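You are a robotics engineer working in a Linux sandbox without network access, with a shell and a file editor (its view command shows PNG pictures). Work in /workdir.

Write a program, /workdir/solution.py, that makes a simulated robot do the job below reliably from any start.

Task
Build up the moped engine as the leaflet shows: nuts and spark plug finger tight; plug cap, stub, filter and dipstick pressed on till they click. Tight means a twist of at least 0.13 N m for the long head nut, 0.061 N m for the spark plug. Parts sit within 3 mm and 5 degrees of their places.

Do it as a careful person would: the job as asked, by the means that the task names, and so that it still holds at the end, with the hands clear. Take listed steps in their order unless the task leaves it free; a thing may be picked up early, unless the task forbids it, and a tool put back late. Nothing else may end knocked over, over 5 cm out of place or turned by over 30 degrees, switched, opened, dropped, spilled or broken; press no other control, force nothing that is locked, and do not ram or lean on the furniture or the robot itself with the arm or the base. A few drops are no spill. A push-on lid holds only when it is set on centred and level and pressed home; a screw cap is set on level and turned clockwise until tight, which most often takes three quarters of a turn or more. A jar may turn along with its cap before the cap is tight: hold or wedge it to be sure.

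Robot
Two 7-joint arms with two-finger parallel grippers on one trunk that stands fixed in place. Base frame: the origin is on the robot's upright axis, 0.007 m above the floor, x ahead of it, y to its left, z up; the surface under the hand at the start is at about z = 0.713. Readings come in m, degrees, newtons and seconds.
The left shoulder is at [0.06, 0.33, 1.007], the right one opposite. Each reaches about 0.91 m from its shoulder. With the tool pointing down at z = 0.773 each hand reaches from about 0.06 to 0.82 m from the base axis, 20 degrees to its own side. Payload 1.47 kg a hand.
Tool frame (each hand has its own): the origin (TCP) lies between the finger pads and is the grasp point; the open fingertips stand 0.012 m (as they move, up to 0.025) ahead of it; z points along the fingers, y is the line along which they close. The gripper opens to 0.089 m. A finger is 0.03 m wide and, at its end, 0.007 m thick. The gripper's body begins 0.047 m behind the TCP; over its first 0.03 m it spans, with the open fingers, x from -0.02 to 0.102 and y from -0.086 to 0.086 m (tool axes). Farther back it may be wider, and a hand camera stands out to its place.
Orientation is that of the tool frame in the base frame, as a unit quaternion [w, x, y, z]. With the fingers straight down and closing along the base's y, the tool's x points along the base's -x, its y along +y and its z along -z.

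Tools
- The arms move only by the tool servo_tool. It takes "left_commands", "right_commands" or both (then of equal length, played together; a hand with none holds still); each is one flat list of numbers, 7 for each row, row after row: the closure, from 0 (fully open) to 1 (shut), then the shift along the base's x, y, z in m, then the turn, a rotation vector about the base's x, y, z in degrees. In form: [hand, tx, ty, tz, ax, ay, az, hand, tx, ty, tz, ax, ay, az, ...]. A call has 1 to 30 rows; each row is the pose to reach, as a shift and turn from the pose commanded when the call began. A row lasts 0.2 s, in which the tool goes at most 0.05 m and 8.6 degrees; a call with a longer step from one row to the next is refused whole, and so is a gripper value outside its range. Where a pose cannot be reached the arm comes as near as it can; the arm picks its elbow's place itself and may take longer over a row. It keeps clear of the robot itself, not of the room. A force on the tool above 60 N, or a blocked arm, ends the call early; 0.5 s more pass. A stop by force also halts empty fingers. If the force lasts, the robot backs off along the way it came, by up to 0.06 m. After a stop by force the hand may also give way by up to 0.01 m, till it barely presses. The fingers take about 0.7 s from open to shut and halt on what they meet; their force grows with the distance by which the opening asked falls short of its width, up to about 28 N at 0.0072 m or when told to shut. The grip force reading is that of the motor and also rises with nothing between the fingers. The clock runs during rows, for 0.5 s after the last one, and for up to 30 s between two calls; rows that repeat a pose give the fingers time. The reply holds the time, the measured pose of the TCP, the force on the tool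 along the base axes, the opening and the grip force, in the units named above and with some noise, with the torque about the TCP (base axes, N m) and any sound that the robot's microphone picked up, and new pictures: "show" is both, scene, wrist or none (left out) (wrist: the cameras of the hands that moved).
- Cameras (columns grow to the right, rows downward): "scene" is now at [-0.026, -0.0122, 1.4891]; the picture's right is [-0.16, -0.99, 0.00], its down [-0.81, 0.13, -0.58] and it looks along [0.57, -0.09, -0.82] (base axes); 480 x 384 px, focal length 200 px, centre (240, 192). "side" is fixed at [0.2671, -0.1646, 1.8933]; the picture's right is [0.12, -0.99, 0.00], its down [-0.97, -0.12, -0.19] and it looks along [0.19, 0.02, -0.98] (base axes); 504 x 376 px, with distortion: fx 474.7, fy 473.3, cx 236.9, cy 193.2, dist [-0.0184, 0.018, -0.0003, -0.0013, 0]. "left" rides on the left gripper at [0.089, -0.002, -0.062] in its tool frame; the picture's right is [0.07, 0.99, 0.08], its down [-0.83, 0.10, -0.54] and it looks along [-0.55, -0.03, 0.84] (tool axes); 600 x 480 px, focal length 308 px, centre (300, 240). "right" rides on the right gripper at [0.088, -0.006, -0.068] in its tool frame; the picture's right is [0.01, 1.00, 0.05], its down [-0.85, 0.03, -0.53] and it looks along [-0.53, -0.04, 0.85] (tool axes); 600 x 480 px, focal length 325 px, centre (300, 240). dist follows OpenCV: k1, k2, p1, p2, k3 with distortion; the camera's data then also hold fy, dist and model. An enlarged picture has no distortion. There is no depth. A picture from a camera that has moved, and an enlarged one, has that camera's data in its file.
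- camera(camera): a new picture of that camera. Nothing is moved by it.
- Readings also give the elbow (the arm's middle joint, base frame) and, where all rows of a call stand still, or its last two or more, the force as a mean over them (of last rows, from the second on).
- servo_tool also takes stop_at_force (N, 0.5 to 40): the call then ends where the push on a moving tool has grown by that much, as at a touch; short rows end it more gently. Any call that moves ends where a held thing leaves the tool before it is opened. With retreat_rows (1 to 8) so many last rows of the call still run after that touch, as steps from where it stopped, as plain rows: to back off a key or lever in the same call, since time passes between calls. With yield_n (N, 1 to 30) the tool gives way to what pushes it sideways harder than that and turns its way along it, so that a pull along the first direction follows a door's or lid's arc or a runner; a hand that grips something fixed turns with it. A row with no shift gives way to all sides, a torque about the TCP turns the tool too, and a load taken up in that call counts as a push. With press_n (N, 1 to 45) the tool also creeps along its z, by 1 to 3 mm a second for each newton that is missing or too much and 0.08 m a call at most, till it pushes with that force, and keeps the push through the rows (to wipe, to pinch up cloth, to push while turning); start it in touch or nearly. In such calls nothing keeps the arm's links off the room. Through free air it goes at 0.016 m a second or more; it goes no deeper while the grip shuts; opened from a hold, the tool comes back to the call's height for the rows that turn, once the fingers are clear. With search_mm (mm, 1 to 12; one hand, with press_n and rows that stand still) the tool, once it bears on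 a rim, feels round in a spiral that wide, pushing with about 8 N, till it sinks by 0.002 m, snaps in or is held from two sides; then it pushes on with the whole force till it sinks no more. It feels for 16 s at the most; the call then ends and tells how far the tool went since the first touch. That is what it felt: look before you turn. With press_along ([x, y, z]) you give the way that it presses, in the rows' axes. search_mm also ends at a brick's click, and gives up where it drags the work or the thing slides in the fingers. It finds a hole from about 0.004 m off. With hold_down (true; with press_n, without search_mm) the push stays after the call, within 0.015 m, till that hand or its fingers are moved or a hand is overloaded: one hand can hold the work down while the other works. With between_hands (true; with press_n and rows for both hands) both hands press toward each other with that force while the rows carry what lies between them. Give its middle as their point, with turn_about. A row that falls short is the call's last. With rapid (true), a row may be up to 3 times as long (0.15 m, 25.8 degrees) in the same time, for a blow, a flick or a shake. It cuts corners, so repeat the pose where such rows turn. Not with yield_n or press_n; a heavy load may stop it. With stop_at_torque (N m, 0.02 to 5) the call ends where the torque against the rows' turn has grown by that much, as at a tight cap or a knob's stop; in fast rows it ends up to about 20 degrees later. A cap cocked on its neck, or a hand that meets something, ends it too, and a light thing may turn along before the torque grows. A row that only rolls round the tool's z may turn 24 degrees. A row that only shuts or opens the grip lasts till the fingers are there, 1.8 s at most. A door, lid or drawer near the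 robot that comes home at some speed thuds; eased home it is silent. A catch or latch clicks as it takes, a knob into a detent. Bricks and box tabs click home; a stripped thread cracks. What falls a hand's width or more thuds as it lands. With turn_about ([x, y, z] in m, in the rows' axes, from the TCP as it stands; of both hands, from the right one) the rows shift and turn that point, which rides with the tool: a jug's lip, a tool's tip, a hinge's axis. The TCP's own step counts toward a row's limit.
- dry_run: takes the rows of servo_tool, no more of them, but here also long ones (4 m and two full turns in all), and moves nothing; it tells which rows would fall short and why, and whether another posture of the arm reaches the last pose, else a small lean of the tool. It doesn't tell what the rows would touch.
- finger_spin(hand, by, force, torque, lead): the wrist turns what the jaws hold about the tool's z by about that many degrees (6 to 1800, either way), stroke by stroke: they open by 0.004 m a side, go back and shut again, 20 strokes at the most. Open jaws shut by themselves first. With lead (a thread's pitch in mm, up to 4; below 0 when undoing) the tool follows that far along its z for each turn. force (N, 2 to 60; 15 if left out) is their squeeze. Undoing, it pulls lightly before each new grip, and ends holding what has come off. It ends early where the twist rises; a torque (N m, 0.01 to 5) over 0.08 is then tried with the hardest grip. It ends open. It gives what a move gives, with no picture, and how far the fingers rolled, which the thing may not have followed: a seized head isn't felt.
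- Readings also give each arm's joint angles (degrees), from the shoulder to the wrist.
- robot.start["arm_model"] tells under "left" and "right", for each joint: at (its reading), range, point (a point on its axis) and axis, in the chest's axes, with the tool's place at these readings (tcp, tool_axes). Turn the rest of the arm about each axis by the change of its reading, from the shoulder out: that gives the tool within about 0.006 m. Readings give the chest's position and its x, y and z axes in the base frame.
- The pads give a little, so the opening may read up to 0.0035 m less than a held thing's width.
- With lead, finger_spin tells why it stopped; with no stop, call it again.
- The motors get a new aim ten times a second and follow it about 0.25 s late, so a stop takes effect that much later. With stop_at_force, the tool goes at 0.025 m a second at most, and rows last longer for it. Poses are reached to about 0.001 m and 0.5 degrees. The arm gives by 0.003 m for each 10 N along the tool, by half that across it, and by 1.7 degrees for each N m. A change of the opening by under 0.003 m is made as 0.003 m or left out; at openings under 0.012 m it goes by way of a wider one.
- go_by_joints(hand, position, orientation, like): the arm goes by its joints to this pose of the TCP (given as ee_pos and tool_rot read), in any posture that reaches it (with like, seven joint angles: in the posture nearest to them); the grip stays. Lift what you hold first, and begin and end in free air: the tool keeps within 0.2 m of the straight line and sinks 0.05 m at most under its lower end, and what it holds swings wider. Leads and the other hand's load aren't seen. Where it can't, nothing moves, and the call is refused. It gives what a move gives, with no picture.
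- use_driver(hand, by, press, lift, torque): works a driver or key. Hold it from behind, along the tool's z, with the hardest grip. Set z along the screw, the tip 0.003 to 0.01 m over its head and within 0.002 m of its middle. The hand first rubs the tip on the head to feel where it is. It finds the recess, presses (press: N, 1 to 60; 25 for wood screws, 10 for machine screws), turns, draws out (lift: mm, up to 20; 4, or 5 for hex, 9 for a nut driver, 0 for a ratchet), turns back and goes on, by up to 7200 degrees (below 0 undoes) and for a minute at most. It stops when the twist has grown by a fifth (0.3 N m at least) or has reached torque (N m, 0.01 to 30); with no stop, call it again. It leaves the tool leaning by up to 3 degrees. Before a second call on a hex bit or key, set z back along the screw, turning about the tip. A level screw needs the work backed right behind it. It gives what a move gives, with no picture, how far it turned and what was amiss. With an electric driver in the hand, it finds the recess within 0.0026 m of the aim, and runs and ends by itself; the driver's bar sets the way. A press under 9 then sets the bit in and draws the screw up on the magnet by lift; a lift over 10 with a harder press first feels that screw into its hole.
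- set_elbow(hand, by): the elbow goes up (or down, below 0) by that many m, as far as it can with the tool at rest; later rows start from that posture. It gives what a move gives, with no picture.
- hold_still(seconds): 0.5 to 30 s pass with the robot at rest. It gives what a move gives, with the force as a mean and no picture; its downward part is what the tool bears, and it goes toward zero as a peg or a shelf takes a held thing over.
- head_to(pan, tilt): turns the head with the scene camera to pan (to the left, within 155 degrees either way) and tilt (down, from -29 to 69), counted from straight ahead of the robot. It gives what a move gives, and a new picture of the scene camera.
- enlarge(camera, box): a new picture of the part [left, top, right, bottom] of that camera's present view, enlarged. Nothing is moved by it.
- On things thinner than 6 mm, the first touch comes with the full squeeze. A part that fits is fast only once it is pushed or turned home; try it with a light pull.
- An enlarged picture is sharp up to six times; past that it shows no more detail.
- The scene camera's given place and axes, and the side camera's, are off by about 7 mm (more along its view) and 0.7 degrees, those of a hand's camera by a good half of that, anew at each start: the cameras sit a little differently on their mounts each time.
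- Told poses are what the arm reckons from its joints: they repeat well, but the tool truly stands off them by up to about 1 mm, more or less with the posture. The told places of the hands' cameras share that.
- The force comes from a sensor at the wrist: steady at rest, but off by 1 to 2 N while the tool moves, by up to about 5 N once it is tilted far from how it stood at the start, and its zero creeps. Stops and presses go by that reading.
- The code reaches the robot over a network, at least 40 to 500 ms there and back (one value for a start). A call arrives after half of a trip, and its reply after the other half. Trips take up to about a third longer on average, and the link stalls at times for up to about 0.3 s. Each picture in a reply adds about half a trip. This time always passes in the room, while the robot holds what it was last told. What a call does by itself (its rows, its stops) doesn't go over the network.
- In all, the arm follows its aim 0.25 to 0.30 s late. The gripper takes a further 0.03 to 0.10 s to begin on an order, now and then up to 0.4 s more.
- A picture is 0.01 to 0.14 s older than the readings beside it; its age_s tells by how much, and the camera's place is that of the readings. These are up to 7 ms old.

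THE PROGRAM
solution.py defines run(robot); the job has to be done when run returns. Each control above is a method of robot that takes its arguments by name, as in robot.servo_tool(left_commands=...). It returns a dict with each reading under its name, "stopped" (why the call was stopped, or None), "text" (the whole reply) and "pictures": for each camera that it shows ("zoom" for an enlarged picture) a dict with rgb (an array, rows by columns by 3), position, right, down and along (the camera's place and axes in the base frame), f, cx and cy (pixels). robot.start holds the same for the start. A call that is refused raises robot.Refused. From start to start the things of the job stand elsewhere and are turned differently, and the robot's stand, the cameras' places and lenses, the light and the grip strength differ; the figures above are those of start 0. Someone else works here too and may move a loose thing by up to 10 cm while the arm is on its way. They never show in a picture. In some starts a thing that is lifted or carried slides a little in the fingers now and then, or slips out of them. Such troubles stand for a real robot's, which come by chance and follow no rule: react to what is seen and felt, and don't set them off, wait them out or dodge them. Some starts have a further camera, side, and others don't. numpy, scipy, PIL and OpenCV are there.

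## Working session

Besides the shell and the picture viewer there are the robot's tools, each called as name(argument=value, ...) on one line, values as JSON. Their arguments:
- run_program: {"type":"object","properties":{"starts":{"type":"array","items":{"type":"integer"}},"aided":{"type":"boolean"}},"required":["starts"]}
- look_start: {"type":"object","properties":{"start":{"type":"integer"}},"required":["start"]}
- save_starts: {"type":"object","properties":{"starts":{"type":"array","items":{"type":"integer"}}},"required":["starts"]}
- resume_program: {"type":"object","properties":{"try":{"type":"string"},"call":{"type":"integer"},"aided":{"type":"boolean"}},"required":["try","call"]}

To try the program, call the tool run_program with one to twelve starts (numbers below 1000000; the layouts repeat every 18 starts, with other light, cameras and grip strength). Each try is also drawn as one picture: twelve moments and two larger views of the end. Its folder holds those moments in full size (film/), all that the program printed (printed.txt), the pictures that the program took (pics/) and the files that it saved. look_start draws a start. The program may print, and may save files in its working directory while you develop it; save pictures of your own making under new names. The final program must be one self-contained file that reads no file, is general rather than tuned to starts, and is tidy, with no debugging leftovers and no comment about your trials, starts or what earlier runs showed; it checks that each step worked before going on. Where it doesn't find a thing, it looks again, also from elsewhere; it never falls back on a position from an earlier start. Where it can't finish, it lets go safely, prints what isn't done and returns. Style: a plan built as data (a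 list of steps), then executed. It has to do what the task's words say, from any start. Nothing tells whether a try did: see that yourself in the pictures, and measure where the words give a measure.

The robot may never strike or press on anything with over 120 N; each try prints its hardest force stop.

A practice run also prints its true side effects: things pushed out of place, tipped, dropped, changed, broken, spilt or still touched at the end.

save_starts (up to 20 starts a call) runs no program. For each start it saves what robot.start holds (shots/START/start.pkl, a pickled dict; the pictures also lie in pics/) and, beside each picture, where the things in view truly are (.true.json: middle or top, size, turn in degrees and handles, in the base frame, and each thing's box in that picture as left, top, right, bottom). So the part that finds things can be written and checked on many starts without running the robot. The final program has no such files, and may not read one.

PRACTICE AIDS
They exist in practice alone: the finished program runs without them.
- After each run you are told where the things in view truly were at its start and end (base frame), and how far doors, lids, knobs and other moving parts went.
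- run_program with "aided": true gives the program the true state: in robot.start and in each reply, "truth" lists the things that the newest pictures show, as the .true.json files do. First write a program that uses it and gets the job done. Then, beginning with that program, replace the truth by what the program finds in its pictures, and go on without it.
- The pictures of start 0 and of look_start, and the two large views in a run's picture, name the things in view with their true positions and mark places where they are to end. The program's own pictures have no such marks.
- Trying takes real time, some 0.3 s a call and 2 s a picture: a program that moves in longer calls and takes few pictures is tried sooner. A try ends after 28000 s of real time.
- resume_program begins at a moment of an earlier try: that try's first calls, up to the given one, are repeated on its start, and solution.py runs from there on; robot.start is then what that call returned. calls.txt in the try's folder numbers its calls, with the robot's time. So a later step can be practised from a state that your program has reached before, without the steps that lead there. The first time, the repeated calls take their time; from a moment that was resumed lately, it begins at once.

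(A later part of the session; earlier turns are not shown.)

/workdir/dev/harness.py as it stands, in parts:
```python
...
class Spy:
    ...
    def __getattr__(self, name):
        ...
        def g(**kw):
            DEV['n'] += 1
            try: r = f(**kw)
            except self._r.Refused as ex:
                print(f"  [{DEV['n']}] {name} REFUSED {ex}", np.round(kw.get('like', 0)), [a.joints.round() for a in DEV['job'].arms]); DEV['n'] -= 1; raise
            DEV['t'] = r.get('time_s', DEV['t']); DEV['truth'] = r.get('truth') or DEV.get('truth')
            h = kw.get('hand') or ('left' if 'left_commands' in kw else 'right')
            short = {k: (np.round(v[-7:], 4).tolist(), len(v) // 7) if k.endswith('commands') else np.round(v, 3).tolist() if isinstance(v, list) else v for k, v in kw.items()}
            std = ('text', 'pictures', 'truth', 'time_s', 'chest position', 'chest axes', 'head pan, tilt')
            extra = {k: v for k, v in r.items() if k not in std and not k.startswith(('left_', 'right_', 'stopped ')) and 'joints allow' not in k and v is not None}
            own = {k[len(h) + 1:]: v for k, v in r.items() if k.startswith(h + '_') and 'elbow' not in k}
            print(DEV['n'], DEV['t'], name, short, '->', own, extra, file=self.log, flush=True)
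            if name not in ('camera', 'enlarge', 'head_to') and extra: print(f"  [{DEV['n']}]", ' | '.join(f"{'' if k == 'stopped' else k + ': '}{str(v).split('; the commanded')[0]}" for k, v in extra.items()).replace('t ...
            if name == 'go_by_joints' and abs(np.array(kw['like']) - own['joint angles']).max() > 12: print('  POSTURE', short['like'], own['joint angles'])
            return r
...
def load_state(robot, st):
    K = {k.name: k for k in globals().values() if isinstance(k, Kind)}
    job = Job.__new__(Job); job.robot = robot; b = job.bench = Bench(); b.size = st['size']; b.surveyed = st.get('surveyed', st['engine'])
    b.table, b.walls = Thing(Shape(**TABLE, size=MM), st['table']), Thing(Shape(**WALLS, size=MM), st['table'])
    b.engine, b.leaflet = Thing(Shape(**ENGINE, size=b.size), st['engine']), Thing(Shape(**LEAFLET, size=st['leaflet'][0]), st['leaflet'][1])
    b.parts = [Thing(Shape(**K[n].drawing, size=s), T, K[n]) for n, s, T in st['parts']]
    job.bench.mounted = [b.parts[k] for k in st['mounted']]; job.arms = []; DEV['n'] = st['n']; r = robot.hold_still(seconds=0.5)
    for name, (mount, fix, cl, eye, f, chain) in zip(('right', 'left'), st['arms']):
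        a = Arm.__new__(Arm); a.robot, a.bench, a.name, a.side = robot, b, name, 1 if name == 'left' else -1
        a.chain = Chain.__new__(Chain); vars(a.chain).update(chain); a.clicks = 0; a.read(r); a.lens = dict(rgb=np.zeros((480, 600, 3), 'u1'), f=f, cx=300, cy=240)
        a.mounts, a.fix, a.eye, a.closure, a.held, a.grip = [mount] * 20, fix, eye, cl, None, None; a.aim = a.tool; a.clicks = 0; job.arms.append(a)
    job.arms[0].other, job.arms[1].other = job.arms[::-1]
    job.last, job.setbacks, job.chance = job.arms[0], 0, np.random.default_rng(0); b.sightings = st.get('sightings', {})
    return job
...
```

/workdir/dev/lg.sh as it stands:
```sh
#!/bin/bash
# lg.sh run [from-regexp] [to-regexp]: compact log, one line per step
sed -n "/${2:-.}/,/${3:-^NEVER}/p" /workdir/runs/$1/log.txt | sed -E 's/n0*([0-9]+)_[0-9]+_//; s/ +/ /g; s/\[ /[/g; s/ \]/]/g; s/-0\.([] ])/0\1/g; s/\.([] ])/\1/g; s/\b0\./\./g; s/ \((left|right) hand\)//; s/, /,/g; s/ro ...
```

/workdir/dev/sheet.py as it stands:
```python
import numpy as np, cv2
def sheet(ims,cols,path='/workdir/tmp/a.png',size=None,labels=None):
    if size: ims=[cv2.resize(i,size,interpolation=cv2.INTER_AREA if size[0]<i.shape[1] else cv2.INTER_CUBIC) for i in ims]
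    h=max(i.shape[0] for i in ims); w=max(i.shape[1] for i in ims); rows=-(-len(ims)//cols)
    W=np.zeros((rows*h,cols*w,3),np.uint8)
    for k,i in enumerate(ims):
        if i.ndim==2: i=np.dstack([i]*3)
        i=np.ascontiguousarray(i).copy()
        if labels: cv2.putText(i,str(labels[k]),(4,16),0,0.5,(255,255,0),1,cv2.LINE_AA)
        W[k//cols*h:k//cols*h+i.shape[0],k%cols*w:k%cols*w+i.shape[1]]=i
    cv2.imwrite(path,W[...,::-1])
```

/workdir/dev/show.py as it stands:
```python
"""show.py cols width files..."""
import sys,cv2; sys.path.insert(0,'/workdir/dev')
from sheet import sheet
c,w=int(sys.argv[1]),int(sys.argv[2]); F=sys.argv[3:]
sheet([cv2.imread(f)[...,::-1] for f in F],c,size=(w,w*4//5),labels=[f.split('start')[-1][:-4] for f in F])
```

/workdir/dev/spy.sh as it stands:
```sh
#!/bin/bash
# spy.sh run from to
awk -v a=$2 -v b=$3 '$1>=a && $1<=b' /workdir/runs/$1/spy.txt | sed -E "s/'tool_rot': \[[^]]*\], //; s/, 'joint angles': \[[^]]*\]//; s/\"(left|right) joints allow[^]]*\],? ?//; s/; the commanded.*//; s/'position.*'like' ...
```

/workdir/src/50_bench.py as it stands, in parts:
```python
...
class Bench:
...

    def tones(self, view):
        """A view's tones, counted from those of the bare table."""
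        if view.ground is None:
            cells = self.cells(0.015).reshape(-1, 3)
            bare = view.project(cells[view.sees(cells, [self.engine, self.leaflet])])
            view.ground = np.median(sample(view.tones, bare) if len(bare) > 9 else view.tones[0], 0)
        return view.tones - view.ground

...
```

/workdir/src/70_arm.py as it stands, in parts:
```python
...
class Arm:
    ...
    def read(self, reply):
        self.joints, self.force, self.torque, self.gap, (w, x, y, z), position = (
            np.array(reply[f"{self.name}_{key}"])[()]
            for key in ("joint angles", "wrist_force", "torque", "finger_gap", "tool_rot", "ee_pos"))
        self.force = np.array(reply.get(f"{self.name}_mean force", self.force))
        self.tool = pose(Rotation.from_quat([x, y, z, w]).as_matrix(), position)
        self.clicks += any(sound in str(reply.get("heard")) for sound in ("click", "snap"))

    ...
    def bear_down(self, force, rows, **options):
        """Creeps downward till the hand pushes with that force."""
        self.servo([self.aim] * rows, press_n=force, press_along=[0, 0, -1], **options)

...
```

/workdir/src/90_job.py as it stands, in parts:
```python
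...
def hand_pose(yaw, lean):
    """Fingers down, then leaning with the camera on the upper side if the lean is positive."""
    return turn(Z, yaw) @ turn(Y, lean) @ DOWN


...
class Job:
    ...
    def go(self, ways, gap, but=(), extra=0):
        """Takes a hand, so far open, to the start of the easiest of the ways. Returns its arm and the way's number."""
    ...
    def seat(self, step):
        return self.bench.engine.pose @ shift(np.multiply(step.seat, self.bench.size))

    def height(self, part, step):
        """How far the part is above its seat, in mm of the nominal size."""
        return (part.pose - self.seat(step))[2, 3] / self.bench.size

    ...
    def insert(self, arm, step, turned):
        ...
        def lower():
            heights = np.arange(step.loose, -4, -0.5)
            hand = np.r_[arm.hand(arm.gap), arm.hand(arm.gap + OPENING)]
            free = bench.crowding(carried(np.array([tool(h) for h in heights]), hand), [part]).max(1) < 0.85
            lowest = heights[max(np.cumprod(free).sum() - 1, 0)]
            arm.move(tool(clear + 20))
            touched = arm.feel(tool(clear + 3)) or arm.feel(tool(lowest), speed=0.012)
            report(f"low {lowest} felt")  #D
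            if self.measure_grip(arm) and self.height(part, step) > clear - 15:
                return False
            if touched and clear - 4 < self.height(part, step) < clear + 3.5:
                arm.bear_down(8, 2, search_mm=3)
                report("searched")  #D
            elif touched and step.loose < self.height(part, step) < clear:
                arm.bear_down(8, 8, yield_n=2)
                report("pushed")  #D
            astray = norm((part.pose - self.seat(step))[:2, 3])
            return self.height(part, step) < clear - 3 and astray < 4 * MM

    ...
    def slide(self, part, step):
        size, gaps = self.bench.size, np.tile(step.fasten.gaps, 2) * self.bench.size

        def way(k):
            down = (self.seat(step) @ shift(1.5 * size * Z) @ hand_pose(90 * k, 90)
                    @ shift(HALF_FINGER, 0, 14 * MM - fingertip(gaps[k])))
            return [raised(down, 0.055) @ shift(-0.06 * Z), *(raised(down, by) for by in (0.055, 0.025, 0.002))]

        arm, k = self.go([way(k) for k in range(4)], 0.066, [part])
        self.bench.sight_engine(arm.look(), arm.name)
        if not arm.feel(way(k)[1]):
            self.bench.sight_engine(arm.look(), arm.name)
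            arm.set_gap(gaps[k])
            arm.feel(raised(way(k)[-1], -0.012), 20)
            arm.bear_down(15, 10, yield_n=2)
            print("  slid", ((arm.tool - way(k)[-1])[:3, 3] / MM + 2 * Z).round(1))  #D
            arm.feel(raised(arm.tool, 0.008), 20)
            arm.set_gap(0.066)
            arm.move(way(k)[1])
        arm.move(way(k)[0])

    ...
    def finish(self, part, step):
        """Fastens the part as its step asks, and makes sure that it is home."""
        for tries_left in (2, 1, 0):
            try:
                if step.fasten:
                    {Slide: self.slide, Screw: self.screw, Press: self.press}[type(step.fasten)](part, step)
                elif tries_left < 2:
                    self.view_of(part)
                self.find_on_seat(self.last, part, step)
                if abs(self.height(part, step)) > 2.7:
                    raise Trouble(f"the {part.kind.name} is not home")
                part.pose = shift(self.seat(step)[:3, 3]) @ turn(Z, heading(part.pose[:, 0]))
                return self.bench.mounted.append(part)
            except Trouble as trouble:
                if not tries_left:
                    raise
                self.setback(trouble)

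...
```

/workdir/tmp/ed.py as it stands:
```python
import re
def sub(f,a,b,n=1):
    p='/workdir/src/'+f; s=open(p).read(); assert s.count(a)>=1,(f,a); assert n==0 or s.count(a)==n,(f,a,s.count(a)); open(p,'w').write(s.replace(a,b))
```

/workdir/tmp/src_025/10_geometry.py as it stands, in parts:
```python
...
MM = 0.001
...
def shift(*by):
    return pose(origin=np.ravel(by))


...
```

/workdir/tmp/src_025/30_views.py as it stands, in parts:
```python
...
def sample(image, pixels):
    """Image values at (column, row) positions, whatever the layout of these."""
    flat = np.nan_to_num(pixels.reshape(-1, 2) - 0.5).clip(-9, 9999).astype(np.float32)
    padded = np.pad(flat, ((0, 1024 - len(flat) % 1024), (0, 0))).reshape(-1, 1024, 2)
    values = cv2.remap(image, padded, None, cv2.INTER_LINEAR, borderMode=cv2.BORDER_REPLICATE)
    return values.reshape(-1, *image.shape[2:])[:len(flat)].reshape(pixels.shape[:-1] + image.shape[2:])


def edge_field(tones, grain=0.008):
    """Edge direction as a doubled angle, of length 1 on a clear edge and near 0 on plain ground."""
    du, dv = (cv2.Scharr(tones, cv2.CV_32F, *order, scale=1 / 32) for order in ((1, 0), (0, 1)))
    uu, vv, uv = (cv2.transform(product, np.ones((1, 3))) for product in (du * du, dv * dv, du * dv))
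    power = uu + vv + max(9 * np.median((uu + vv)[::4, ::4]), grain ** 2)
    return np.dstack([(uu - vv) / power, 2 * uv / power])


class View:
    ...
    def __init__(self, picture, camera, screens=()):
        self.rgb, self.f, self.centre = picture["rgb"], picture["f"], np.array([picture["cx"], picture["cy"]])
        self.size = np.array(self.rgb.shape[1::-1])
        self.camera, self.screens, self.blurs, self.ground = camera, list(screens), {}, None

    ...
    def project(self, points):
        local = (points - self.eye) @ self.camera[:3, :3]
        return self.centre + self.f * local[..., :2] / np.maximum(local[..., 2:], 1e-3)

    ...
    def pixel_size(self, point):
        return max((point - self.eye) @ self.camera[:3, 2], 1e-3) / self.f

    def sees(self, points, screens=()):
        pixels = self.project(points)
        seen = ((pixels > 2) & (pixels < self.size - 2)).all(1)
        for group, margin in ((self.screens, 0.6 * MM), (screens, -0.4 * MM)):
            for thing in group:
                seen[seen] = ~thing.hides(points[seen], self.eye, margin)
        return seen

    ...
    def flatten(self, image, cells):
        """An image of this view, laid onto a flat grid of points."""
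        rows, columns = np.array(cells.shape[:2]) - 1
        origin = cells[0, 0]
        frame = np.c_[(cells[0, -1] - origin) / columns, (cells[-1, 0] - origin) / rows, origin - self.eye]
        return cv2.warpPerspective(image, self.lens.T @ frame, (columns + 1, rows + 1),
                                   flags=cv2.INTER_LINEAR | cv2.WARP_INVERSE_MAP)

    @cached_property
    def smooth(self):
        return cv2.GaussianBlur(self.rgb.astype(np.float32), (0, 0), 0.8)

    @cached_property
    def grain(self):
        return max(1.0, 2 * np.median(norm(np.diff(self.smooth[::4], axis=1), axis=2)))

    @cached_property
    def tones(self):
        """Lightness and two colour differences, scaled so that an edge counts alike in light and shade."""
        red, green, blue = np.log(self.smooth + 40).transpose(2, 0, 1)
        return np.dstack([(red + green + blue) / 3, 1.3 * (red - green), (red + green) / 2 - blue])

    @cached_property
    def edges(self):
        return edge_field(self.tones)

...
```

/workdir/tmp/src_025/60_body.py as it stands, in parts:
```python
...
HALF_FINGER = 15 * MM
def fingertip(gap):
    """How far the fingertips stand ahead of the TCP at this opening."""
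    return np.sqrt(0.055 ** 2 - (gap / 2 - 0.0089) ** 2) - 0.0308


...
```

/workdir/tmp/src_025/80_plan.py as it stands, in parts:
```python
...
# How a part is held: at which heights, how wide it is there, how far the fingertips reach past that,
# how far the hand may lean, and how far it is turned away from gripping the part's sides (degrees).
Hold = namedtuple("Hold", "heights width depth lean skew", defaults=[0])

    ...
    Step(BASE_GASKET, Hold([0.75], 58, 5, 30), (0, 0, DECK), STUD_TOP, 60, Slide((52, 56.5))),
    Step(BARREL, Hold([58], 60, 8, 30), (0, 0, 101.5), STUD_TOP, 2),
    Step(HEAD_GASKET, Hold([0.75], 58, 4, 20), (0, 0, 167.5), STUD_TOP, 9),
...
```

```bash
cd /workdir && cat > tmp/e1.py <<'EOF'
exec(open('/workdir/tmp/ed.py').read())
sub('90_job.py','''        size, gaps = self.bench.size, np.tile(step.fasten.gaps, 2) * self.bench.size

        def way(k):
            down = (self.seat(step) @ shift(1.5 * size * Z) @ hand_pose(90 * k, 90)
                    @ shift(HALF_FINGER, 0, 14 * MM - fingertip(gaps[k])))
''','''        """Pushes a gasket down the studs with the edges of both fingers, which are level if there is room."""
        size, gaps = self.bench.size, np.tile(step.fasten.gaps, 4) * self.bench.size

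        def way(k):
            lean, past_middle = (90, 14 * MM) if k < 4 else (78, 2 * MM)
            down = (self.seat(step) @ shift(1.5 * size * Z) @ hand_pose(90 * k, lean)
                    @ shift(HALF_FINGER, 0, past_middle - fingertip(gaps[k])))
''')
sub('90_job.py','self.go([way(k) for k in range(4)], 0.066, [part])','self.go([way(k) for k in range(8)], 0.066, [part], np.repeat([0, 1], 4))')
sub('90_job.py','''        """Fastens the part as its step asks, and makes sure that it is home."""
        for tries_left in (2, 1, 0):
            try:
                if step.fasten:
''','''        """Fastens the part and makes sure that it is home. What will not slide is left for the next part to push."""
        for tries_left in (2, 1, 0):
            left_to_next = type(step.fasten) is Slide and self.setbacks > 4
            try:
                if step.fasten and not left_to_next:
''')
sub('90_job.py','if abs(self.height(part, step)) > 2.7:','if abs(self.height(part, step)) > 2.7 and not left_to_next:')
sub('90_job.py','arm.bear_down(8, 8, yield_n=2)','arm.bear_down(step.hold.push, 10, yield_n=2)')
sub('80_plan.py','''# how far the hand may lean, and how far it is turned away from gripping the part's sides (degrees).
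Hold = namedtuple("Hold", "heights width depth lean skew", defaults=[0])''','''# how far the hand may lean, how hard it may push (N), and how far it is turned from the part's sides (degrees).
Hold = namedtuple("Hold", "heights width depth lean push skew", defaults=[8, 0])''')
sub('80_plan.py','Hold([58], 60, 8, 30)','Hold([58], 60, 8, 30, 16)')
EOF
python3 tmp/e1.py; sed -i "s/job.last, job.setbacks, job.chance = job.arms\[0\], 0, np.random.default_rng(0)/job.last, job.setbacks, job.rest = job.arms[0], 0, None/; s/and 'joints allow' not in k/and 'joints allow' not in k and k != 'stops so far'/" dev/harness.py; python3 dev/build.py dev/m_first.py
```

```text
(no output)
```

run_program(starts=[36,37,38,39,40,41,44,45,46,48,49,50], aided=true)

```text
start 36: the simulator could not run this start; take another

start 37: the simulator could not run this start; take another

start 38: the program ran to its end; ended at 2111 s after 730 calls; force stops 0; side effects: none; picture: runs/026_start38/film.png
truly, at the start (base frame, m): base gasket middle [0.346, 0.353, 0.741], turned 95.0 degrees; finned cylinder barrel middle [0.322, 0.095, 0.758], turned 178.0 degrees; copper head gasket middle [0.321, 0.256, 0.741], turned 69.0 degrees; cylinder head middle [0.532, 0.339, 0.741], turned 13.0 degrees; thick washer middle [0.304, -0.113, 0.743], turned 89.0 degrees; thick washer middle [0.297, -0.159, 0.743], turned 83.0 degrees; thick washer middle [0.291, -0.204, 0.743], turned 65.0 degrees; thick washer middle [0.284, -0.251, 0.743], turned 107.0 degrees; long head nut middle [0.297, 0.005, 0.731], turned 103.0 degrees; long head nut middle [0.586, -0.325, 0.731], turned -122.0 degrees; long head nut middle [0.509, -0.122, 0.731], turned 58.0 degrees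; long head nut middle [0.302, -0.347, 0.731], turned 58.0 degrees; spark plug middle [0.235, -0.109, 0.733], turned -13.0 degrees; spark plug cap middle [0.591, -0.071, 0.735], turned -176.0 degrees; intake stub middle [0.612, -0.26, 0.739], turned -129.0 degrees; air filter middle [0.637, 0.09, 0.748], turned -55.0 degrees
truly, at the end (base frame, m): base gasket middle [0.484, 0.117, 0.826], turned -96.0 degrees; finned cylinder barrel middle [0.483, 0.117, 0.86], turned -96.0 degrees; copper head gasket middle [0.484, 0.117, 0.895], turned -96.0 degrees; cylinder head middle [0.484, 0.117, 0.911], turned -95.0 degrees; thick washer middle [0.458, 0.095, 0.92], turned 1.0 degrees; long head nut middle [0.508, 0.14, 0.935], turned -18.0 degrees; long head nut middle [0.503, 0.091, 0.935], turned -4.0 degrees; long head nut middle [0.463, 0.144, 0.935], turned 92.0 degrees; long head nut middle [0.458, 0.096, 0.935], turned -91.0 degrees; spark plug middle [0.484, 0.117, 0.939], turned 38.0 degrees; spark plug cap middle [0.484, 0.117, 0.976], turned 24.0 degrees; intake stub middle [0.474, 0.031, 0.82], turned 75.0 degrees; air filter middle [0.474, 0.031, 0.849], turned 3.0 degrees; oil dipstick middle [0.468, -0.023, 0.81], turned -38.0 degrees; gasket rest middle [0.334, 0.307, 0.732], turned -102.0 degrees; washer peg board middle [0.294, -0.182, 0.735], turned -98.0 degrees

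start 39: the simulator could not run this start; take another

start 40: the simulator could not run this start; take another

start 41: the simulator could not run this start; take another

start 44: the program ran to its end; ended at 2354 s after 791 calls; force stops 0; side effects: none; picture: runs/026_start44/film.png
truly, at the start (base frame, m): base gasket middle [0.41, 0.363, 0.739], turned -96.0 degrees; finned cylinder barrel middle [0.523, 0.327, 0.756], turned 93.0 degrees; copper head gasket middle [0.414, 0.248, 0.739], turned 87.0 degrees; cylinder head middle [0.689, 0.413, 0.739], turned -91.0 degrees; thick washer middle [0.455, -0.105, 0.741], turned -122.0 degrees; thick washer middle [0.433, -0.148, 0.741], turned -111.0 degrees; thick washer middle [0.411, -0.188, 0.741], turned -119.0 degrees; thick washer middle [0.39, -0.231, 0.741], turned -129.0 degrees; long head nut middle [0.594, -0.147, 0.729], turned 135.0 degrees; long head nut middle [0.614, -0.208, 0.729], turned -72.0 degrees; long head nut middle [0.403, -0.031, 0.729], turned 80.0 degrees; long head nut middle [0.355, -0.168, 0.729], turned -156.0 degrees; spark plug middle [0.341, 0.186, 0.731], turned 35.0 degrees; spark plug cap middle [0.649, 0.033, 0.733], turned -31.0 degrees; intake stub middle [0.345, 0.048, 0.737], turned 53.0 degrees; air filter middle [0.605, -0.068, 0.746], turned -120.0 degrees
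truly, at the end (base frame, m): base gasket middle [0.538, 0.13, 0.826], turned -88.0 degrees; finned cylinder barrel middle [0.537, 0.131, 0.86], turned 92.0 degrees; copper head gasket middle [0.537, 0.131, 0.895], turned 92.0 degrees; cylinder head middle [0.538, 0.131, 0.912], turned -88.0 degrees; thick washer middle [0.514, 0.154, 0.92], turned -112.0 degrees; long head nut middle [0.561, 0.106, 0.936], turned 65.0 degrees; long head nut middle [0.559, 0.155, 0.936], turned -108.0 degrees; long head nut middle [0.515, 0.105, 0.936], turned 68.0 degrees; long head nut middle [0.514, 0.154, 0.936], turned 87.0 degrees; spark plug middle [0.538, 0.131, 0.94], turned 74.0 degrees; spark plug cap middle [0.538, 0.131, 0.978], turned 90.0 degrees; intake stub middle [0.54, 0.042, 0.819], turned 51.0 degrees; air filter middle [0.54, 0.042, 0.849], turned 169.0 degrees; oil dipstick middle [0.542, -0.013, 0.809], turned -121.0 degrees

start 45: the simulator could not run this start; take another

start 46: the simulator could not run this start; take another

start 48: the simulator could not run this start; take another

start 49: the simulator could not run this start; take another

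start 50: the simulator could not run this start; take another
```

```bash
cd /workdir; ls runs | grep 026; du -sh runs; df -h /workdir | tail -1; for s in 38 44; do grep -n "Trying again\|DONE\|CRASH\|TROUBLE\|STEP 16\|STEP 0" runs/026_start$s/log.txt | cut -c1-200; done; ls runs/026_start36 | head
```

```text
026_start36
026_start37
026_start38
026_start39
026_start40
026_start41
026_start44
026_start45
026_start46
026_start48
026_start49
026_start50
3.3G	runs
/dev/vda        252G  6.9G   75G   9% /
2:STEP 0 base gasket call 44 t 85.1 real 748
24:Trying again: the fingers did not get the cylinder barrel.
95:Trying again: the washer has been moved.
99:Trying again: the washer has been moved.
103:Trying again: the washer has been moved.
205:Trying again: the head nut has been moved.
329:STEP 16 air filter call 684 t 2038.0 real 3206
350:DONE 718 2110.9
2:STEP 0 base gasket call 44 t 86.7 real 748
22:Trying again: the cylinder barrel slipped out.
180:Trying again: the head nut is not home.
215:Trying again: the head nut is not on its seat.
266:Trying again: no plug cap is to be seen.
335:STEP 16 air filter call 754 t 2278.9 real 3215
356:DONE 790 2353.9
log.txt
pics
printed.txt
solution.py
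spy.txt
```

```bash
cd /workdir && for s in 36 37 39 40 41 45 46 48 49 50; do echo "== $s $(grep STEP runs/026_start$s/log.txt | tail -1) | $(tail -1 runs/026_start$s/spy.txt | cut -c1-60) | $(tail -2 runs/026_start$s/printed.txt | cut -c1-200) | $(stat -c %y runs/026_start$s/spy.txt | cut -c12-19)"; grep "Trying again\|DONE\|CRASH\|TROUBLE" runs/026_start$s/log.txt | cut -c1-200; done; ls -la runs/026_start38 | head; ls runs/026_start36/pics | wc -l
```

```text
== 36  | 47 85.2 go_by_joints {'hand': 'left', 'position': [0.24, 0.3 |  | 17:39:18
== 37  | 46 92.4 go_by_joints {'hand': 'left', 'position': [0.24, 0.3 |  | 17:40:52
== 39  | 44 95.0 go_by_joints {'hand': 'left', 'position': [0.24, 0.3 |  | 17:39:15
== 40  | 45 77.5 go_by_joints {'hand': 'left', 'position': [0.24, 0.3 |  | 17:39:14
== 41  | 44 81.9 go_by_joints {'hand': 'left', 'position': [0.24, 0.3 |  | 17:39:51
== 45  | 46 81.3 go_by_joints {'hand': 'left', 'position': [0.24, 0.3 |  | 17:39:13
== 46  | 45 77.7 go_by_joints {'hand': 'left', 'position': [0.24, 0.3 |  | 17:40:11
== 48  | 44 85.2 go_by_joints {'hand': 'left', 'position': [0.24, 0.3 |  | 17:40:18
== 49  | 45 88.3 go_by_joints {'hand': 'left', 'position': [0.24, 0.3 |  | 17:41:08
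== 50  | 44 81.3 go_by_joints {'hand': 'left', 'position': [0.24, 0.3 |  | 17:39:59
total 173380
drwxr-xr-x  4 agent agent   20480 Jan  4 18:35 .
drwxr-xr-x 66 agent agent    4096 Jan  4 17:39 ..
-rw-r--r--  1 agent agent   16598 Jan  1  1970 calls.txt
drwxr-xr-x  2 agent agent    4096 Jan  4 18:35 film
-rw-r--r--  1 agent agent 1332526 Jan  1  1970 film.png
-rw-r--r--  1 agent agent   16392 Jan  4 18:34 log.txt
-rw-r--r--  1 agent agent   47338 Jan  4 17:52 n0047_001_locate.jpg
-rw-r--r--  1 agent agent  871152 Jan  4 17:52 n0047_001_locate.pkl
-rw-r--r--  1 agent agent   46496 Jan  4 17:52 n0051_002_hover.jpg
44
```

```bash
cd /workdir && rm -rf runs/026_start{36,37,39,40,41,45,46,48,49,50}; cat dev/state.py; sed -n 105,175p src/30_views.py; cat dev/t_find.py; grep -n "smooth\|\.tones\|\.edges\|blurred_edges" src/*.py | cut -c1-150; free -m; dmesg 2>/dev/null | tail -3
```

```text
exec(open('/workdir/dev/load.py').read())
KINDS={k.name:k for k in globals().values() if isinstance(k,Kind)}
def load_views(s):
    d=wide_data(s); c=d['log'][0]; ov=View(c,told_pose(c))
    V=[mkview(s,c) for c in d['log'] if c['tag']=='survey']
    for v in V: v.screens=[Thing(finger_shape(v.c['gap']),v.tool)]
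    return d,ov,V

def track_features(views):
    """Spots that several views show: for each sighting its spot, its view and its ray in the camera."""
    sift = cv2.SIFT_create(1500, contrastThreshold=0.008, enable_precise_upscale=True)
    pixels, looks = [], []
    for view in views:
        keys, look = sift.detectAndCompute(cv2.cvtColor(view.rgb, cv2.COLOR_RGB2GRAY), None)
        at = np.array([k.pt for k in keys]) + 0.5
        clear = view.sees(view.eye + view.rays(at))
        pixels.append(at[clear])
        looks.append(np.sqrt(look[clear] / look[clear].sum(1, keepdims=True)))
    links = []
    for i, j in itertools.combinations(range(len(views)), 2):
        pairs = cv2.BFMatcher().knnMatch(looks[i], looks[j], k=2)
        a, b, doubt = np.array([(m.queryIdx, m.trainIdx, m.distance / (n.distance + 1e-9)) for m, n in pairs]).T
        a, b = a.astype(int), b.astype(int)
        ray_a, ray_b, base = views[i].rays(pixels[i][a]), views[j].rays(pixels[j][b]), views[j].eye - views[i].eye
        across = np.cross(ray_a, ray_b)
        depths = [np.sum(np.cross(base, r) * across, 1) / (np.sum(across ** 2, 1) + 1e-9) for r in (ray_b, ray_a)]
        good = (doubt < 0.82) & (abs(unit(across) @ base) < 0.03) & (np.min(depths, 0) > 0.15)
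        links += [(d, (i, m), (j, n)) for d, m, n in zip(doubt[good], a[good], b[good])]
    group = {}
    for _, a, b in sorted(links):
        one, other = group.get(a, (a,)), group.get(b, (b,))
        if not {v for v, _ in one} & {v for v, _ in other}:
            group.update(dict.fromkeys(one + other, one + other))
    rows = np.array([(spot, v, *(pixels[v][k] - views[v].centre) / views[v].f, 1)
                     for spot, sightings in enumerate(sorted(set(group.values()))) for v, k in sightings])
    return rows[:, 0].astype(int), rows[:, 1].astype(int), unit(rows[:, 2:])


def calibrate(views):
    """The correction to a hand camera's pose under which its views agree, and the spots that they show."""
    spot, index, ray = track_features(views)
    cameras = np.array([v.camera for v in views])
    spread = np.array([4 * MM, 4 * MM, 15 * MM, 0.01, 0.01, 0.01])

    def correction(x):
        return pose(Rotation.from_rotvec(x[3:]).as_matrix(), x[:3])

    def meet(x, use):
        at = (cameras @ correction(x))[index]
        sight = np.einsum("nij,nj->ni", at[:, :3, :3], ray)
        across = (np.eye(3) - sight[:, :, None] * sight[:, None]) * (use + 1e-6)[:, None, None]
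        firsts = np.flatnonzero(np.diff(spot, prepend=-1))
        spots = np.linalg.solve(np.add.reduceat(across, firsts) + 1e-15 * np.eye(3),
                                np.add.reduceat(across @ at[:, :3, 3:], firsts))[..., 0]
        return (unit(spots[spot] - at[:, :3, 3]) - sight) * views[0].f, spots

    def cost(x, use, soft):
        miss = meet(x, use)[0][use]
        return np.r_[(miss / np.sqrt(1 + np.sum(miss ** 2, 1, keepdims=True) / soft ** 2)).ravel(), 0.3 * x / spread]

    x = np.zeros(6)
    for soft in (8, 3, 1.2, 0.7):
        use = np.ones(len(spot), bool)
        for _ in range(4):
            miss = norm(meet(x, use)[0], axis=1) * use
            use &= (miss < 2 * soft) | (miss < ndimage.maximum(miss, spot, spot))
            use &= np.bincount(spot, use)[spot] > 1
        x = least_squares(cost, x, x_scale=spread, args=(use, soft), max_nfev=30).x
    miss, spots = meet(x, use)
    sound = np.bincount(spot, use & (norm(miss, axis=1) < 0.7)) > 1
    if sound.sum() < 60:
        raise Trouble("the hand camera's pictures do not agree")
    return correction(x), spots[sound]


exec(open('/workdir/dev/state.py').read())
cv2.setNumThreads(1)
TRUE.update({'drilled block':'drilled wooden block','wooden cube':'dipstick block','peg board':'washer peg board','gasket rest':'gasket rest'})
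for s in map(int,sys.argv[1:]):
    d,ov,V=load_views(s); t0=time.time(); b=pickle.load(open(f'data/bench_{s}.pkl','rb')); out=str(s)
    for kind,n in KIT:
        F=b.find(kind,V,n); P=[Thing(b.shape(kind),f.pose,kind) for f in F[:n]]; b.parts+=P; tr=[t['centre'] for t in d['truth'] if t['name']==TRUE[kind.name]]
        err=max([min(norm(p.middle-t) for p in P) for t in tr]+[0]) if F else 1
        if err>.004 or not F or F[:n][-1].score<.3 or (len(F)>n and F[n].score>F[n-1].score-.15): out+=f" | {kind.name.split()[-1][:4]} {F[:n][-1].score if F else 0:.2f}/{F[n].score if len(F)>n else 0:.2f}"+(f' ERR {err*1000:.0f}' if err>.004 else '')
    print(out.replace('0.','.'),f't{time.time()-t0:.0f}',flush=True)
    pickle.dump([(t.kind.name,t.pose) for t in b.parts],open(f'data/parts_{s}.pkl','wb'))
src/30_views.py:82:    def smooth(self):
src/30_views.py:87:        return max(1.0, 2 * np.median(norm(np.diff(self.smooth[::4], axis=1), axis=2)))
src/30_views.py:92:        red, green, blue = np.log(self.smooth + 40).transpose(2, 0, 1)
src/30_views.py:97:        return edge_field(self.tones)
src/30_views.py:99:    def blurred_edges(self, pixels):
src/30_views.py:102:            self.blurs[level] = cv2.GaussianBlur(self.edges, (0, 0), 2 ** (level / 2))
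src/35_fitting.py:22:    profile = sample(view.smooth, across + aside).mean(0)
src/35_fitting.py:38:    return np.sum(sample(view.edges, pixels) * doubled(normals), 1)
src/35_fitting.py:78:        field = view.blurred_edges(blur / view.pixel_size(poses[0][:3, 3]))
src/50_bench.py:79:            view.ground = np.median(sample(view.tones, bare) if len(bare) > 9 else view.tones[0], 0)
src/50_bench.py:80:        return view.tones - view.ground
src/50_bench.py:136:            total, weights = total + view.flatten(self.tones(view), cells) * weight[..., None], weights + weight
src/50_bench.py:168:        tones = np.concatenate([sample(self.tones(v), v.project(face[v.sees(face, screens)])) for v in views])
               total        used        free      shared  buff/cache   available
Mem:            3984         371        3338          13         503        3613
Swap:              0           0           0
```

```bash
cd /workdir && cat > tmp/e1.py <<'EOF'
exec(open('/workdir/tmp/ed.py').read())
s=open('/workdir/src/30_views.py').read()
a=s.index('    @cached_property\n    def tones(self):'); b=s.index('def track_features')
s=s[:a]+'''    @cached_property
    def edges(self):
        return edge_field(tones_of(self.smooth))

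    @lru_cache(12)
    def blurred_edges(self, octaves):
        return cv2.GaussianBlur(self.edges, (0, 0), 2 ** octaves)


'''+s[b:]
s=s.replace('''def edge_field(''','''def tones_of(colours):
    """Lightness and two colour differences, scaled so that an edge counts alike in light and shade."""
    return np.log(colours + 40) @ np.float32([[1 / 3, 1.3, 0.5], [1 / 3, -1.3, 0.5], [1 / 3, 0, -1]])


def edge_field(''',1)
s=s.replace('self.camera, self.screens, self.blurs, self.ground = camera, list(screens), {}, None','self.camera, self.screens, self.ground = camera, list(screens), None')
open('/workdir/src/30_views.py','w').write(s)
sub('35_fitting.py','view.blurred_edges(blur / view.pixel_size(poses[0][:3, 3]))','view.blurred_edges(np.clip(round(2 * np.log2(blur / view.pixel_size(poses[0][:3, 3]))) / 2, -1, 5))')
sub('50_bench.py','''    def tones(self, view):
        """A view's tones, counted from those of the bare table."""
''','''    def tones(self, view, colours):
        """The tones of colours from a view, counted from those of the bare table."""
''')
sub('50_bench.py','''            view.ground = np.median(sample(view.tones, bare) if len(bare) > 9 else view.tones[0], 0)
        return view.tones - view.ground
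''','''            view.ground = np.median(tones_of(sample(view.smooth, bare) if len(bare) > 9 else view.smooth[0]), 0)
        return tones_of(colours) - view.ground
''')
sub('50_bench.py','''            total, weights = total + view.flatten(self.tones(view), cells) * weight[..., None], weights + weight
''','''            total += view.flatten(self.tones(view, view.smooth), cells) * weight[..., None]
            weights += weight
''')
sub('50_bench.py','''sample(self.tones(v), v.project(face[v.sees(face, screens)])) for v in views])''','''self.tones(v, sample(v.smooth, v.project(face[v.sees(face, screens)]))) for v in views])''')
sub('50_bench.py','''        tones = np.concatenate([self.tones(v, sample''','''        tones = np.vstack([self.tones(v, sample''')
EOF
python3 tmp/e1.py; python3 dev/t_mem.py 20; dev/lg.sh 026_start44 "STEP 1 " "STEP 2 "; dev/lg.sh 026_start44 "STEP 9 " "STEP 14 "
```

```text
import: anon 50 peak 99 t 0 cpu 1
table: anon 72 peak 146 t 0 cpu 1
cal: anon 80 peak 193 t 2 cpu 4
engine: anon 191 peak 257 t 5 cpu 10
leaflet: anon 264 peak 342 t 7 cpu 12
table: anon 274 peak 342 t 7 cpu 13
kit: anon 266 peak 364 t 44 cpu 52
0.0010121666867303307 [0.48287531 0.1160595  0.72464399] [ 0.69914908 -0.02151169  0.72728449] 21 [ 8.37022107 -1.3733223  15.50748683]

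STEP 1 cylinder barrel call 82 t 174.4 real 837;locate .94 [.4 0 .8];plan ((.05),'left',0,0);hover .90;gripped 60.1 [0 -.4 -.1];[97] the held thing left the tool;Trying again: the cylinder barrel slipped out.;locate .22 [3.6 -2.6 -1.7];leads [((.88),array([.524,.318,.723])),((.18),array([.623,.656,.723]))];locate .94 [.2 .2 1.1];plan ((.05),'left',0,0);hover .92;gripped 60.1 [.1 -.5 .1];grip .85 [.4 0 .1] [0 .1 0];engine .67 [.4 .6 0];[132] F;low -3.5 felt [-.1 .2 .1];grip .77 [.2 0 -.2] [-.1 0 .1];engine .69 [.4 .3 .4];after .73 [0 .1 1.2] .4;
STEP 2 copper head gasket call 136 t 288.9 real 939;

STEP 9 head nut call 310 t 780.3 real 1525;locate .78 [-.1 1.8 .9];plan ((1.47),'left',30,60);aside .27 0 .2 left 10;hover .75;[320] F;gripped 14.8 [.9 -.3 1.7];grip .80 [.1 .2 0] [.2 .4 0];grip .83 [-.1 -.3 .1] [0 -.1 0];[328] F;locate .65 [.6 .4 .5];plan ((.84),'left',54,36);hover .65;[339] F;gripped 14.8 [.3 0 .6];grip .73 [-.1 -.2 .5] [-.3 .2 .3];engine .56 [.8 -.2 .4];[349] F;low 5.0 felt [-.1 0 6.3];grip .74 [.1 .2 -.1] [.2 .1 .2];engine .67 [1 1.3 .1];after .57 [.1 -.1 5.3] .7;[359] 1140.0;[360] 1090.0;[361] TIGHT | 109.0;spun [-.3 -1.8 -6.5];engine .62 [1.7 .9 .6];after .31 [-.1 0 -.9] 1.2;
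STEP 10 head nut call 364 t 1041.2 real 1787;locate .75 [.6 -.2 .7];plan ((4.29),'left',30,120);aside .25 0 .91 left 30;hover .74;[375] F;gripped 14.8 [-.2 .1 .6];grip .81 [-.1 -.4 .2] [-.2 .7 .3];grip .74 [-.2 -.7 .3] [-.1 -.1 -.3];[383] F;locate .63 [-.2 .1 .6];plan ((.97),'left',54,36);hover .53;[395] F;gripped 14.8 [-.3 0 2];grip .74 [.6 -.3 -.6] [.5 .3 -.2];engine .48 [.4 .1 -.3];[405] F;low 5.5 felt [-.1 -.1 6.9];grip .70 [.1 -.1 -.2] [.2 .4 0];engine .59 [.5 .7 -.8];after .61 [-.1 .1 8.4] .4;[415] 1140.0;[416] 1080.0;[417] TIGHT | 133.0;spun [0 .7 -8];engine .55 [1.8 1.1 .6];after .27 [-.2 0 -4.6] .7;Trying again: the head nut is not home.;engine .58 [1.6 .9 .8];after .52 [-.4 0 -1.3] .7;[426] TIGHT | .0;spun [-.9 -.4 .1];engine .65 [1.7 .9 .7];after .49 [-.2 0 -1.3] .7;
STEP 11 head nut call 429 t 1332.0 real 2093;locate .75 [.8 -.6 .5];plan ((1.72),'left',10,80);aside .23 0 .09 left 0;hover .79;[439] F;gripped 14.8 [.4 -.4 .4];grip .85 [-.4 -.2 .2] [.1 .4 0];grip .54 [-.1 -.2 -.1] [-6.3 -.4 1.3];[447] F;locate .68 [-.4 -.6 .5];plan ((.85),'left',54,36);hover .66;[458] F;gripped 14.8 [.2 -.2 1.5];grip .79 [-.2 0 -.9] [-.3 .1 .4];engine .52 [.5 -.1 .8];[468] F;low 5.5 felt [.1 -.1 6];grip .76 [.1 -.2 .1] [0 .2 0];engine .60 [1.4 .9 .9];after .62 [-.6 0 5.1] .3;[478] 990.0;[479] 1080.0;[480] TIGHT | 233.0;spun [-1.2 -.7 -6.3];engine .61 [1.3 1.5 .2];after .23 [-.1 -.2 -.4] .2;Trying again: the head nut is not on its seat.;engine .59 [1.3 1.5 .3];after .37 [-.2 -.3 .2] .6;[489] TIGHT | 43.0;spun [-.7 -1.4 0];engine .56 [1.5 .9 1];after .47 [-.5 0 -1.3] 1.0;
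STEP 12 spark plug call 492 t 1630.1 real 2419;locate .73 [.8 .2 .5];plan ((1.48),'left',30,65);aside .24 0 .33 left 20;hover .69;[502] F;gripped 12.2 [-.7 -.3 .2];grip .62 [.5 -.1 -.4] [.1 -.1 .2];grip .65 [.9 -.2 -.3] [0 .3 0];[510] F;locate .66 [.2 -.6 .2];plan ((1.2),'left',42,53);hover .58;[521] F;gripped 12.2 [-.3 -.3 1.6];[525] go_by_joints REFUSED;grip .51 [.6 -.5 -.1] [.4 -1.1 -.4];engine .43 [.8 1.2 .1];[532] F;low .5 felt [.6 .1 3.8];grip .63 [0 .2 .1] [-.3 -.8 .3];engine .51 [.6 1.4 -.2];after .45 [.1 -.1 4.2] .7;[542] 1140.0;[543] TIGHT | 190.0;spun [1 -.1 -6.3];engine .61 [1.3 1.5 0];after .63 [.1 .1 -.7] .2;
STEP 13 plug cap call 546 t 1838.8 real 2725;locate .97 [.1 -.1 -.9];plan ((1.97),'left',20,70);aside .19 0 .62 left 10;hover .90;gripped 20.3 [0 -.2 .2];grip .71 [-.5 -.1 -.9] [0 -.2 -.4];grip .77 [.1 0 .1] [.1 -.2 0];[564] F;locate .44 [-1.3 0 .9];leads [((.44),array([.47 ,-.042,.732])),((.42),array([.57 ,-.039,.731]))];locate .38 [2 .9 -.2];locate .40 [-5.7 .7 .1];leads [((.32),array([.391,-.237,.733])),((.31),array([.433,-.113,.734]))];locate .20 [-3.7 -9 .3];locate .31 [2.1 1.8 1];Trying again: no plug cap is to be seen.;leads [((.59),array([.445,-.101,.734])),((.12),array([.413,-.195,.733]))];locate .87 [.4 0 2.6];plan ((1.01),'left',54,36);hover .70;gripped 20.3 [.1 -.1 .3];grip .92 [-.6 -.4 1.3] [-.4 9.8 -.1];engine .54 [.8 .4 .6];[659] F;low -3.5 felt [.1 .8 9.7];grip .84 [-.3 .1 0] [-.2 3.2 -.1];[661] SANK | went: [.0012,.0034,-.0092];searched [1.7 2.9 .8];engine .60 [1.6 1.5 .3];after .87 [.2 .1 1] .4;[669] F;touched [-.1 .1 -.1];pressed 15 [.1 -.3 -.2] [-3 1 13];[671] heard: snap;pressed 30 [-.4 .4 -1.6] [-4 2 27];sunk 1.2;engine .60 [1.7 1.3 .2];after .87 [.1 0 .1] .4;
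STEP 14 intake stub call 674 t 2111.8 real 3043;
```

```bash
cd /workdir && ls runs/026_start44/n05[6-9]*.jpg runs/026_start44/n06[0-5]*.jpg | xargs -n1 basename | tr '\n' ' '; python3 dev/show.py 4 400 runs/026_start44/n0{420,483}*after.jpg runs/026_start44/n056*grip.jpg runs/026_start44/n05[6-9]*locate.jpg runs/026_start44/n06[0-4]*locate.jpg; dev/spy.sh 026_start44 560 570 220
```

```text
n0560_133_grip.jpg n0563_134_grip.jpg n0569_135_locate.jpg n0582_136_locate.jpg n0585_137_locate.jpg n0628_138_locate.jpg n0631_139_locate.jpg n0643_140_locate.jpg n0647_141_hover.jpg n0655_142_grip.jpg n0656_143_engine.jpg 560 1868.6 enlarge camera: left box: [157.35 240.33 415.46 446.82] ->  2.32 times; it has an f cx and cy of its own: 
561 1871.3 go_by_joints hand: left : [19.49 41.847 18.9 63.6 -23.095 77.556 97.747] -> ee_pos: [0.6459 0.0285 0.9413] F: [-1.0 0.2 -0.1] torque: [-0.01 -0.1 -0.05] gap: 0.0208 gf: 27.4 
562 1873.6 go_by_joints hand: left : [52.208 27.066 0.0 112.679 -14.131 34.606 61.644] -> ee_pos: [0.4192 -0.1026 0.7962] F: [-0.6 0.5 -0.5] torque: [-0.07 -0.07 -0.03] gap: 0.0208 gf: 27.9 
563 1873.6 enlarge camera: left box: [171.01 257.3 396.12 437.39] ->  2.67 times; it has an f cx and cy of its own: 
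564 1878.3 stop_at_force: 4 left: ([1.0 0.0001 -0.0 -0.051 0.0302 0.0317 0.0275] 17) -> ee_pos: [0.4202 -0.1029 0.7581] F: [-0.4 0.2 0.1] torque: [-0.04 -0.07 -0.03] gap: 0.0208 gf: 28.0 stopped: "stopped in row 15 (left
565 1879.7 left: ([0.664 0.0 0.0 0.0 0.0 0.0 0.0] 1) -> ee_pos: [0.4202 -0.1029 0.7581] F: [-0.5 0.1 -0.1] mean force: [-0.4 0.19 -0.09] torque: [-0.01 -0.06 -0.02] gap: 0.0295 gf: 0.0 
566 1883.1 stop_at_force: 15 left: ([0.664 0.0 0.0 0.05 0.0 0.0 0.0] 11) -> ee_pos: [0.42 -0.1028 0.8083] F: [-0.7 0.1 -0.4] torque: [-0.02 -0.1 -0.03] gap: 0.03 gf: 0.0 
567 1884.9 go_by_joints hand: left : [51.517 22.044 0.0 105.772 0.006 52.176 51.508] -> ee_pos: [0.4042 -0.1026 0.8631] F: [0.3 0.2 -0.1] torque: [-0.04 0.06 -0.02] gap: 0.0295 gf: 0.0 
568 1886.6 left: ([0.3236 0.0 0.0 0.0 0.0 0.0 0.0] 1) -> ee_pos: [0.4043 -0.1028 0.8633] F: [-0.2 0.3 -0.2] mean force: [-0.21 0.27 -0.32] torque: [-0.05 -0.03 -0.02] gap: 0.0595 gf: 0.0 
569 1886.6 enlarge camera: left box: [213.74 138.63 342.98 242.03] ->  4.64 times; it has an f cx and cy of its own: 
570 1890.2 go_by_joints hand: left : [3.164 -52.933 0.0 126.473 0.007 106.451 3.16] -> ee_pos: [0.2398 0.3197 1.1504] F: [-0.3 -0.1 -0.7] torque: [0.02 -0.03 -0.02] gap: 0.0595 gf: 0.1 
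```

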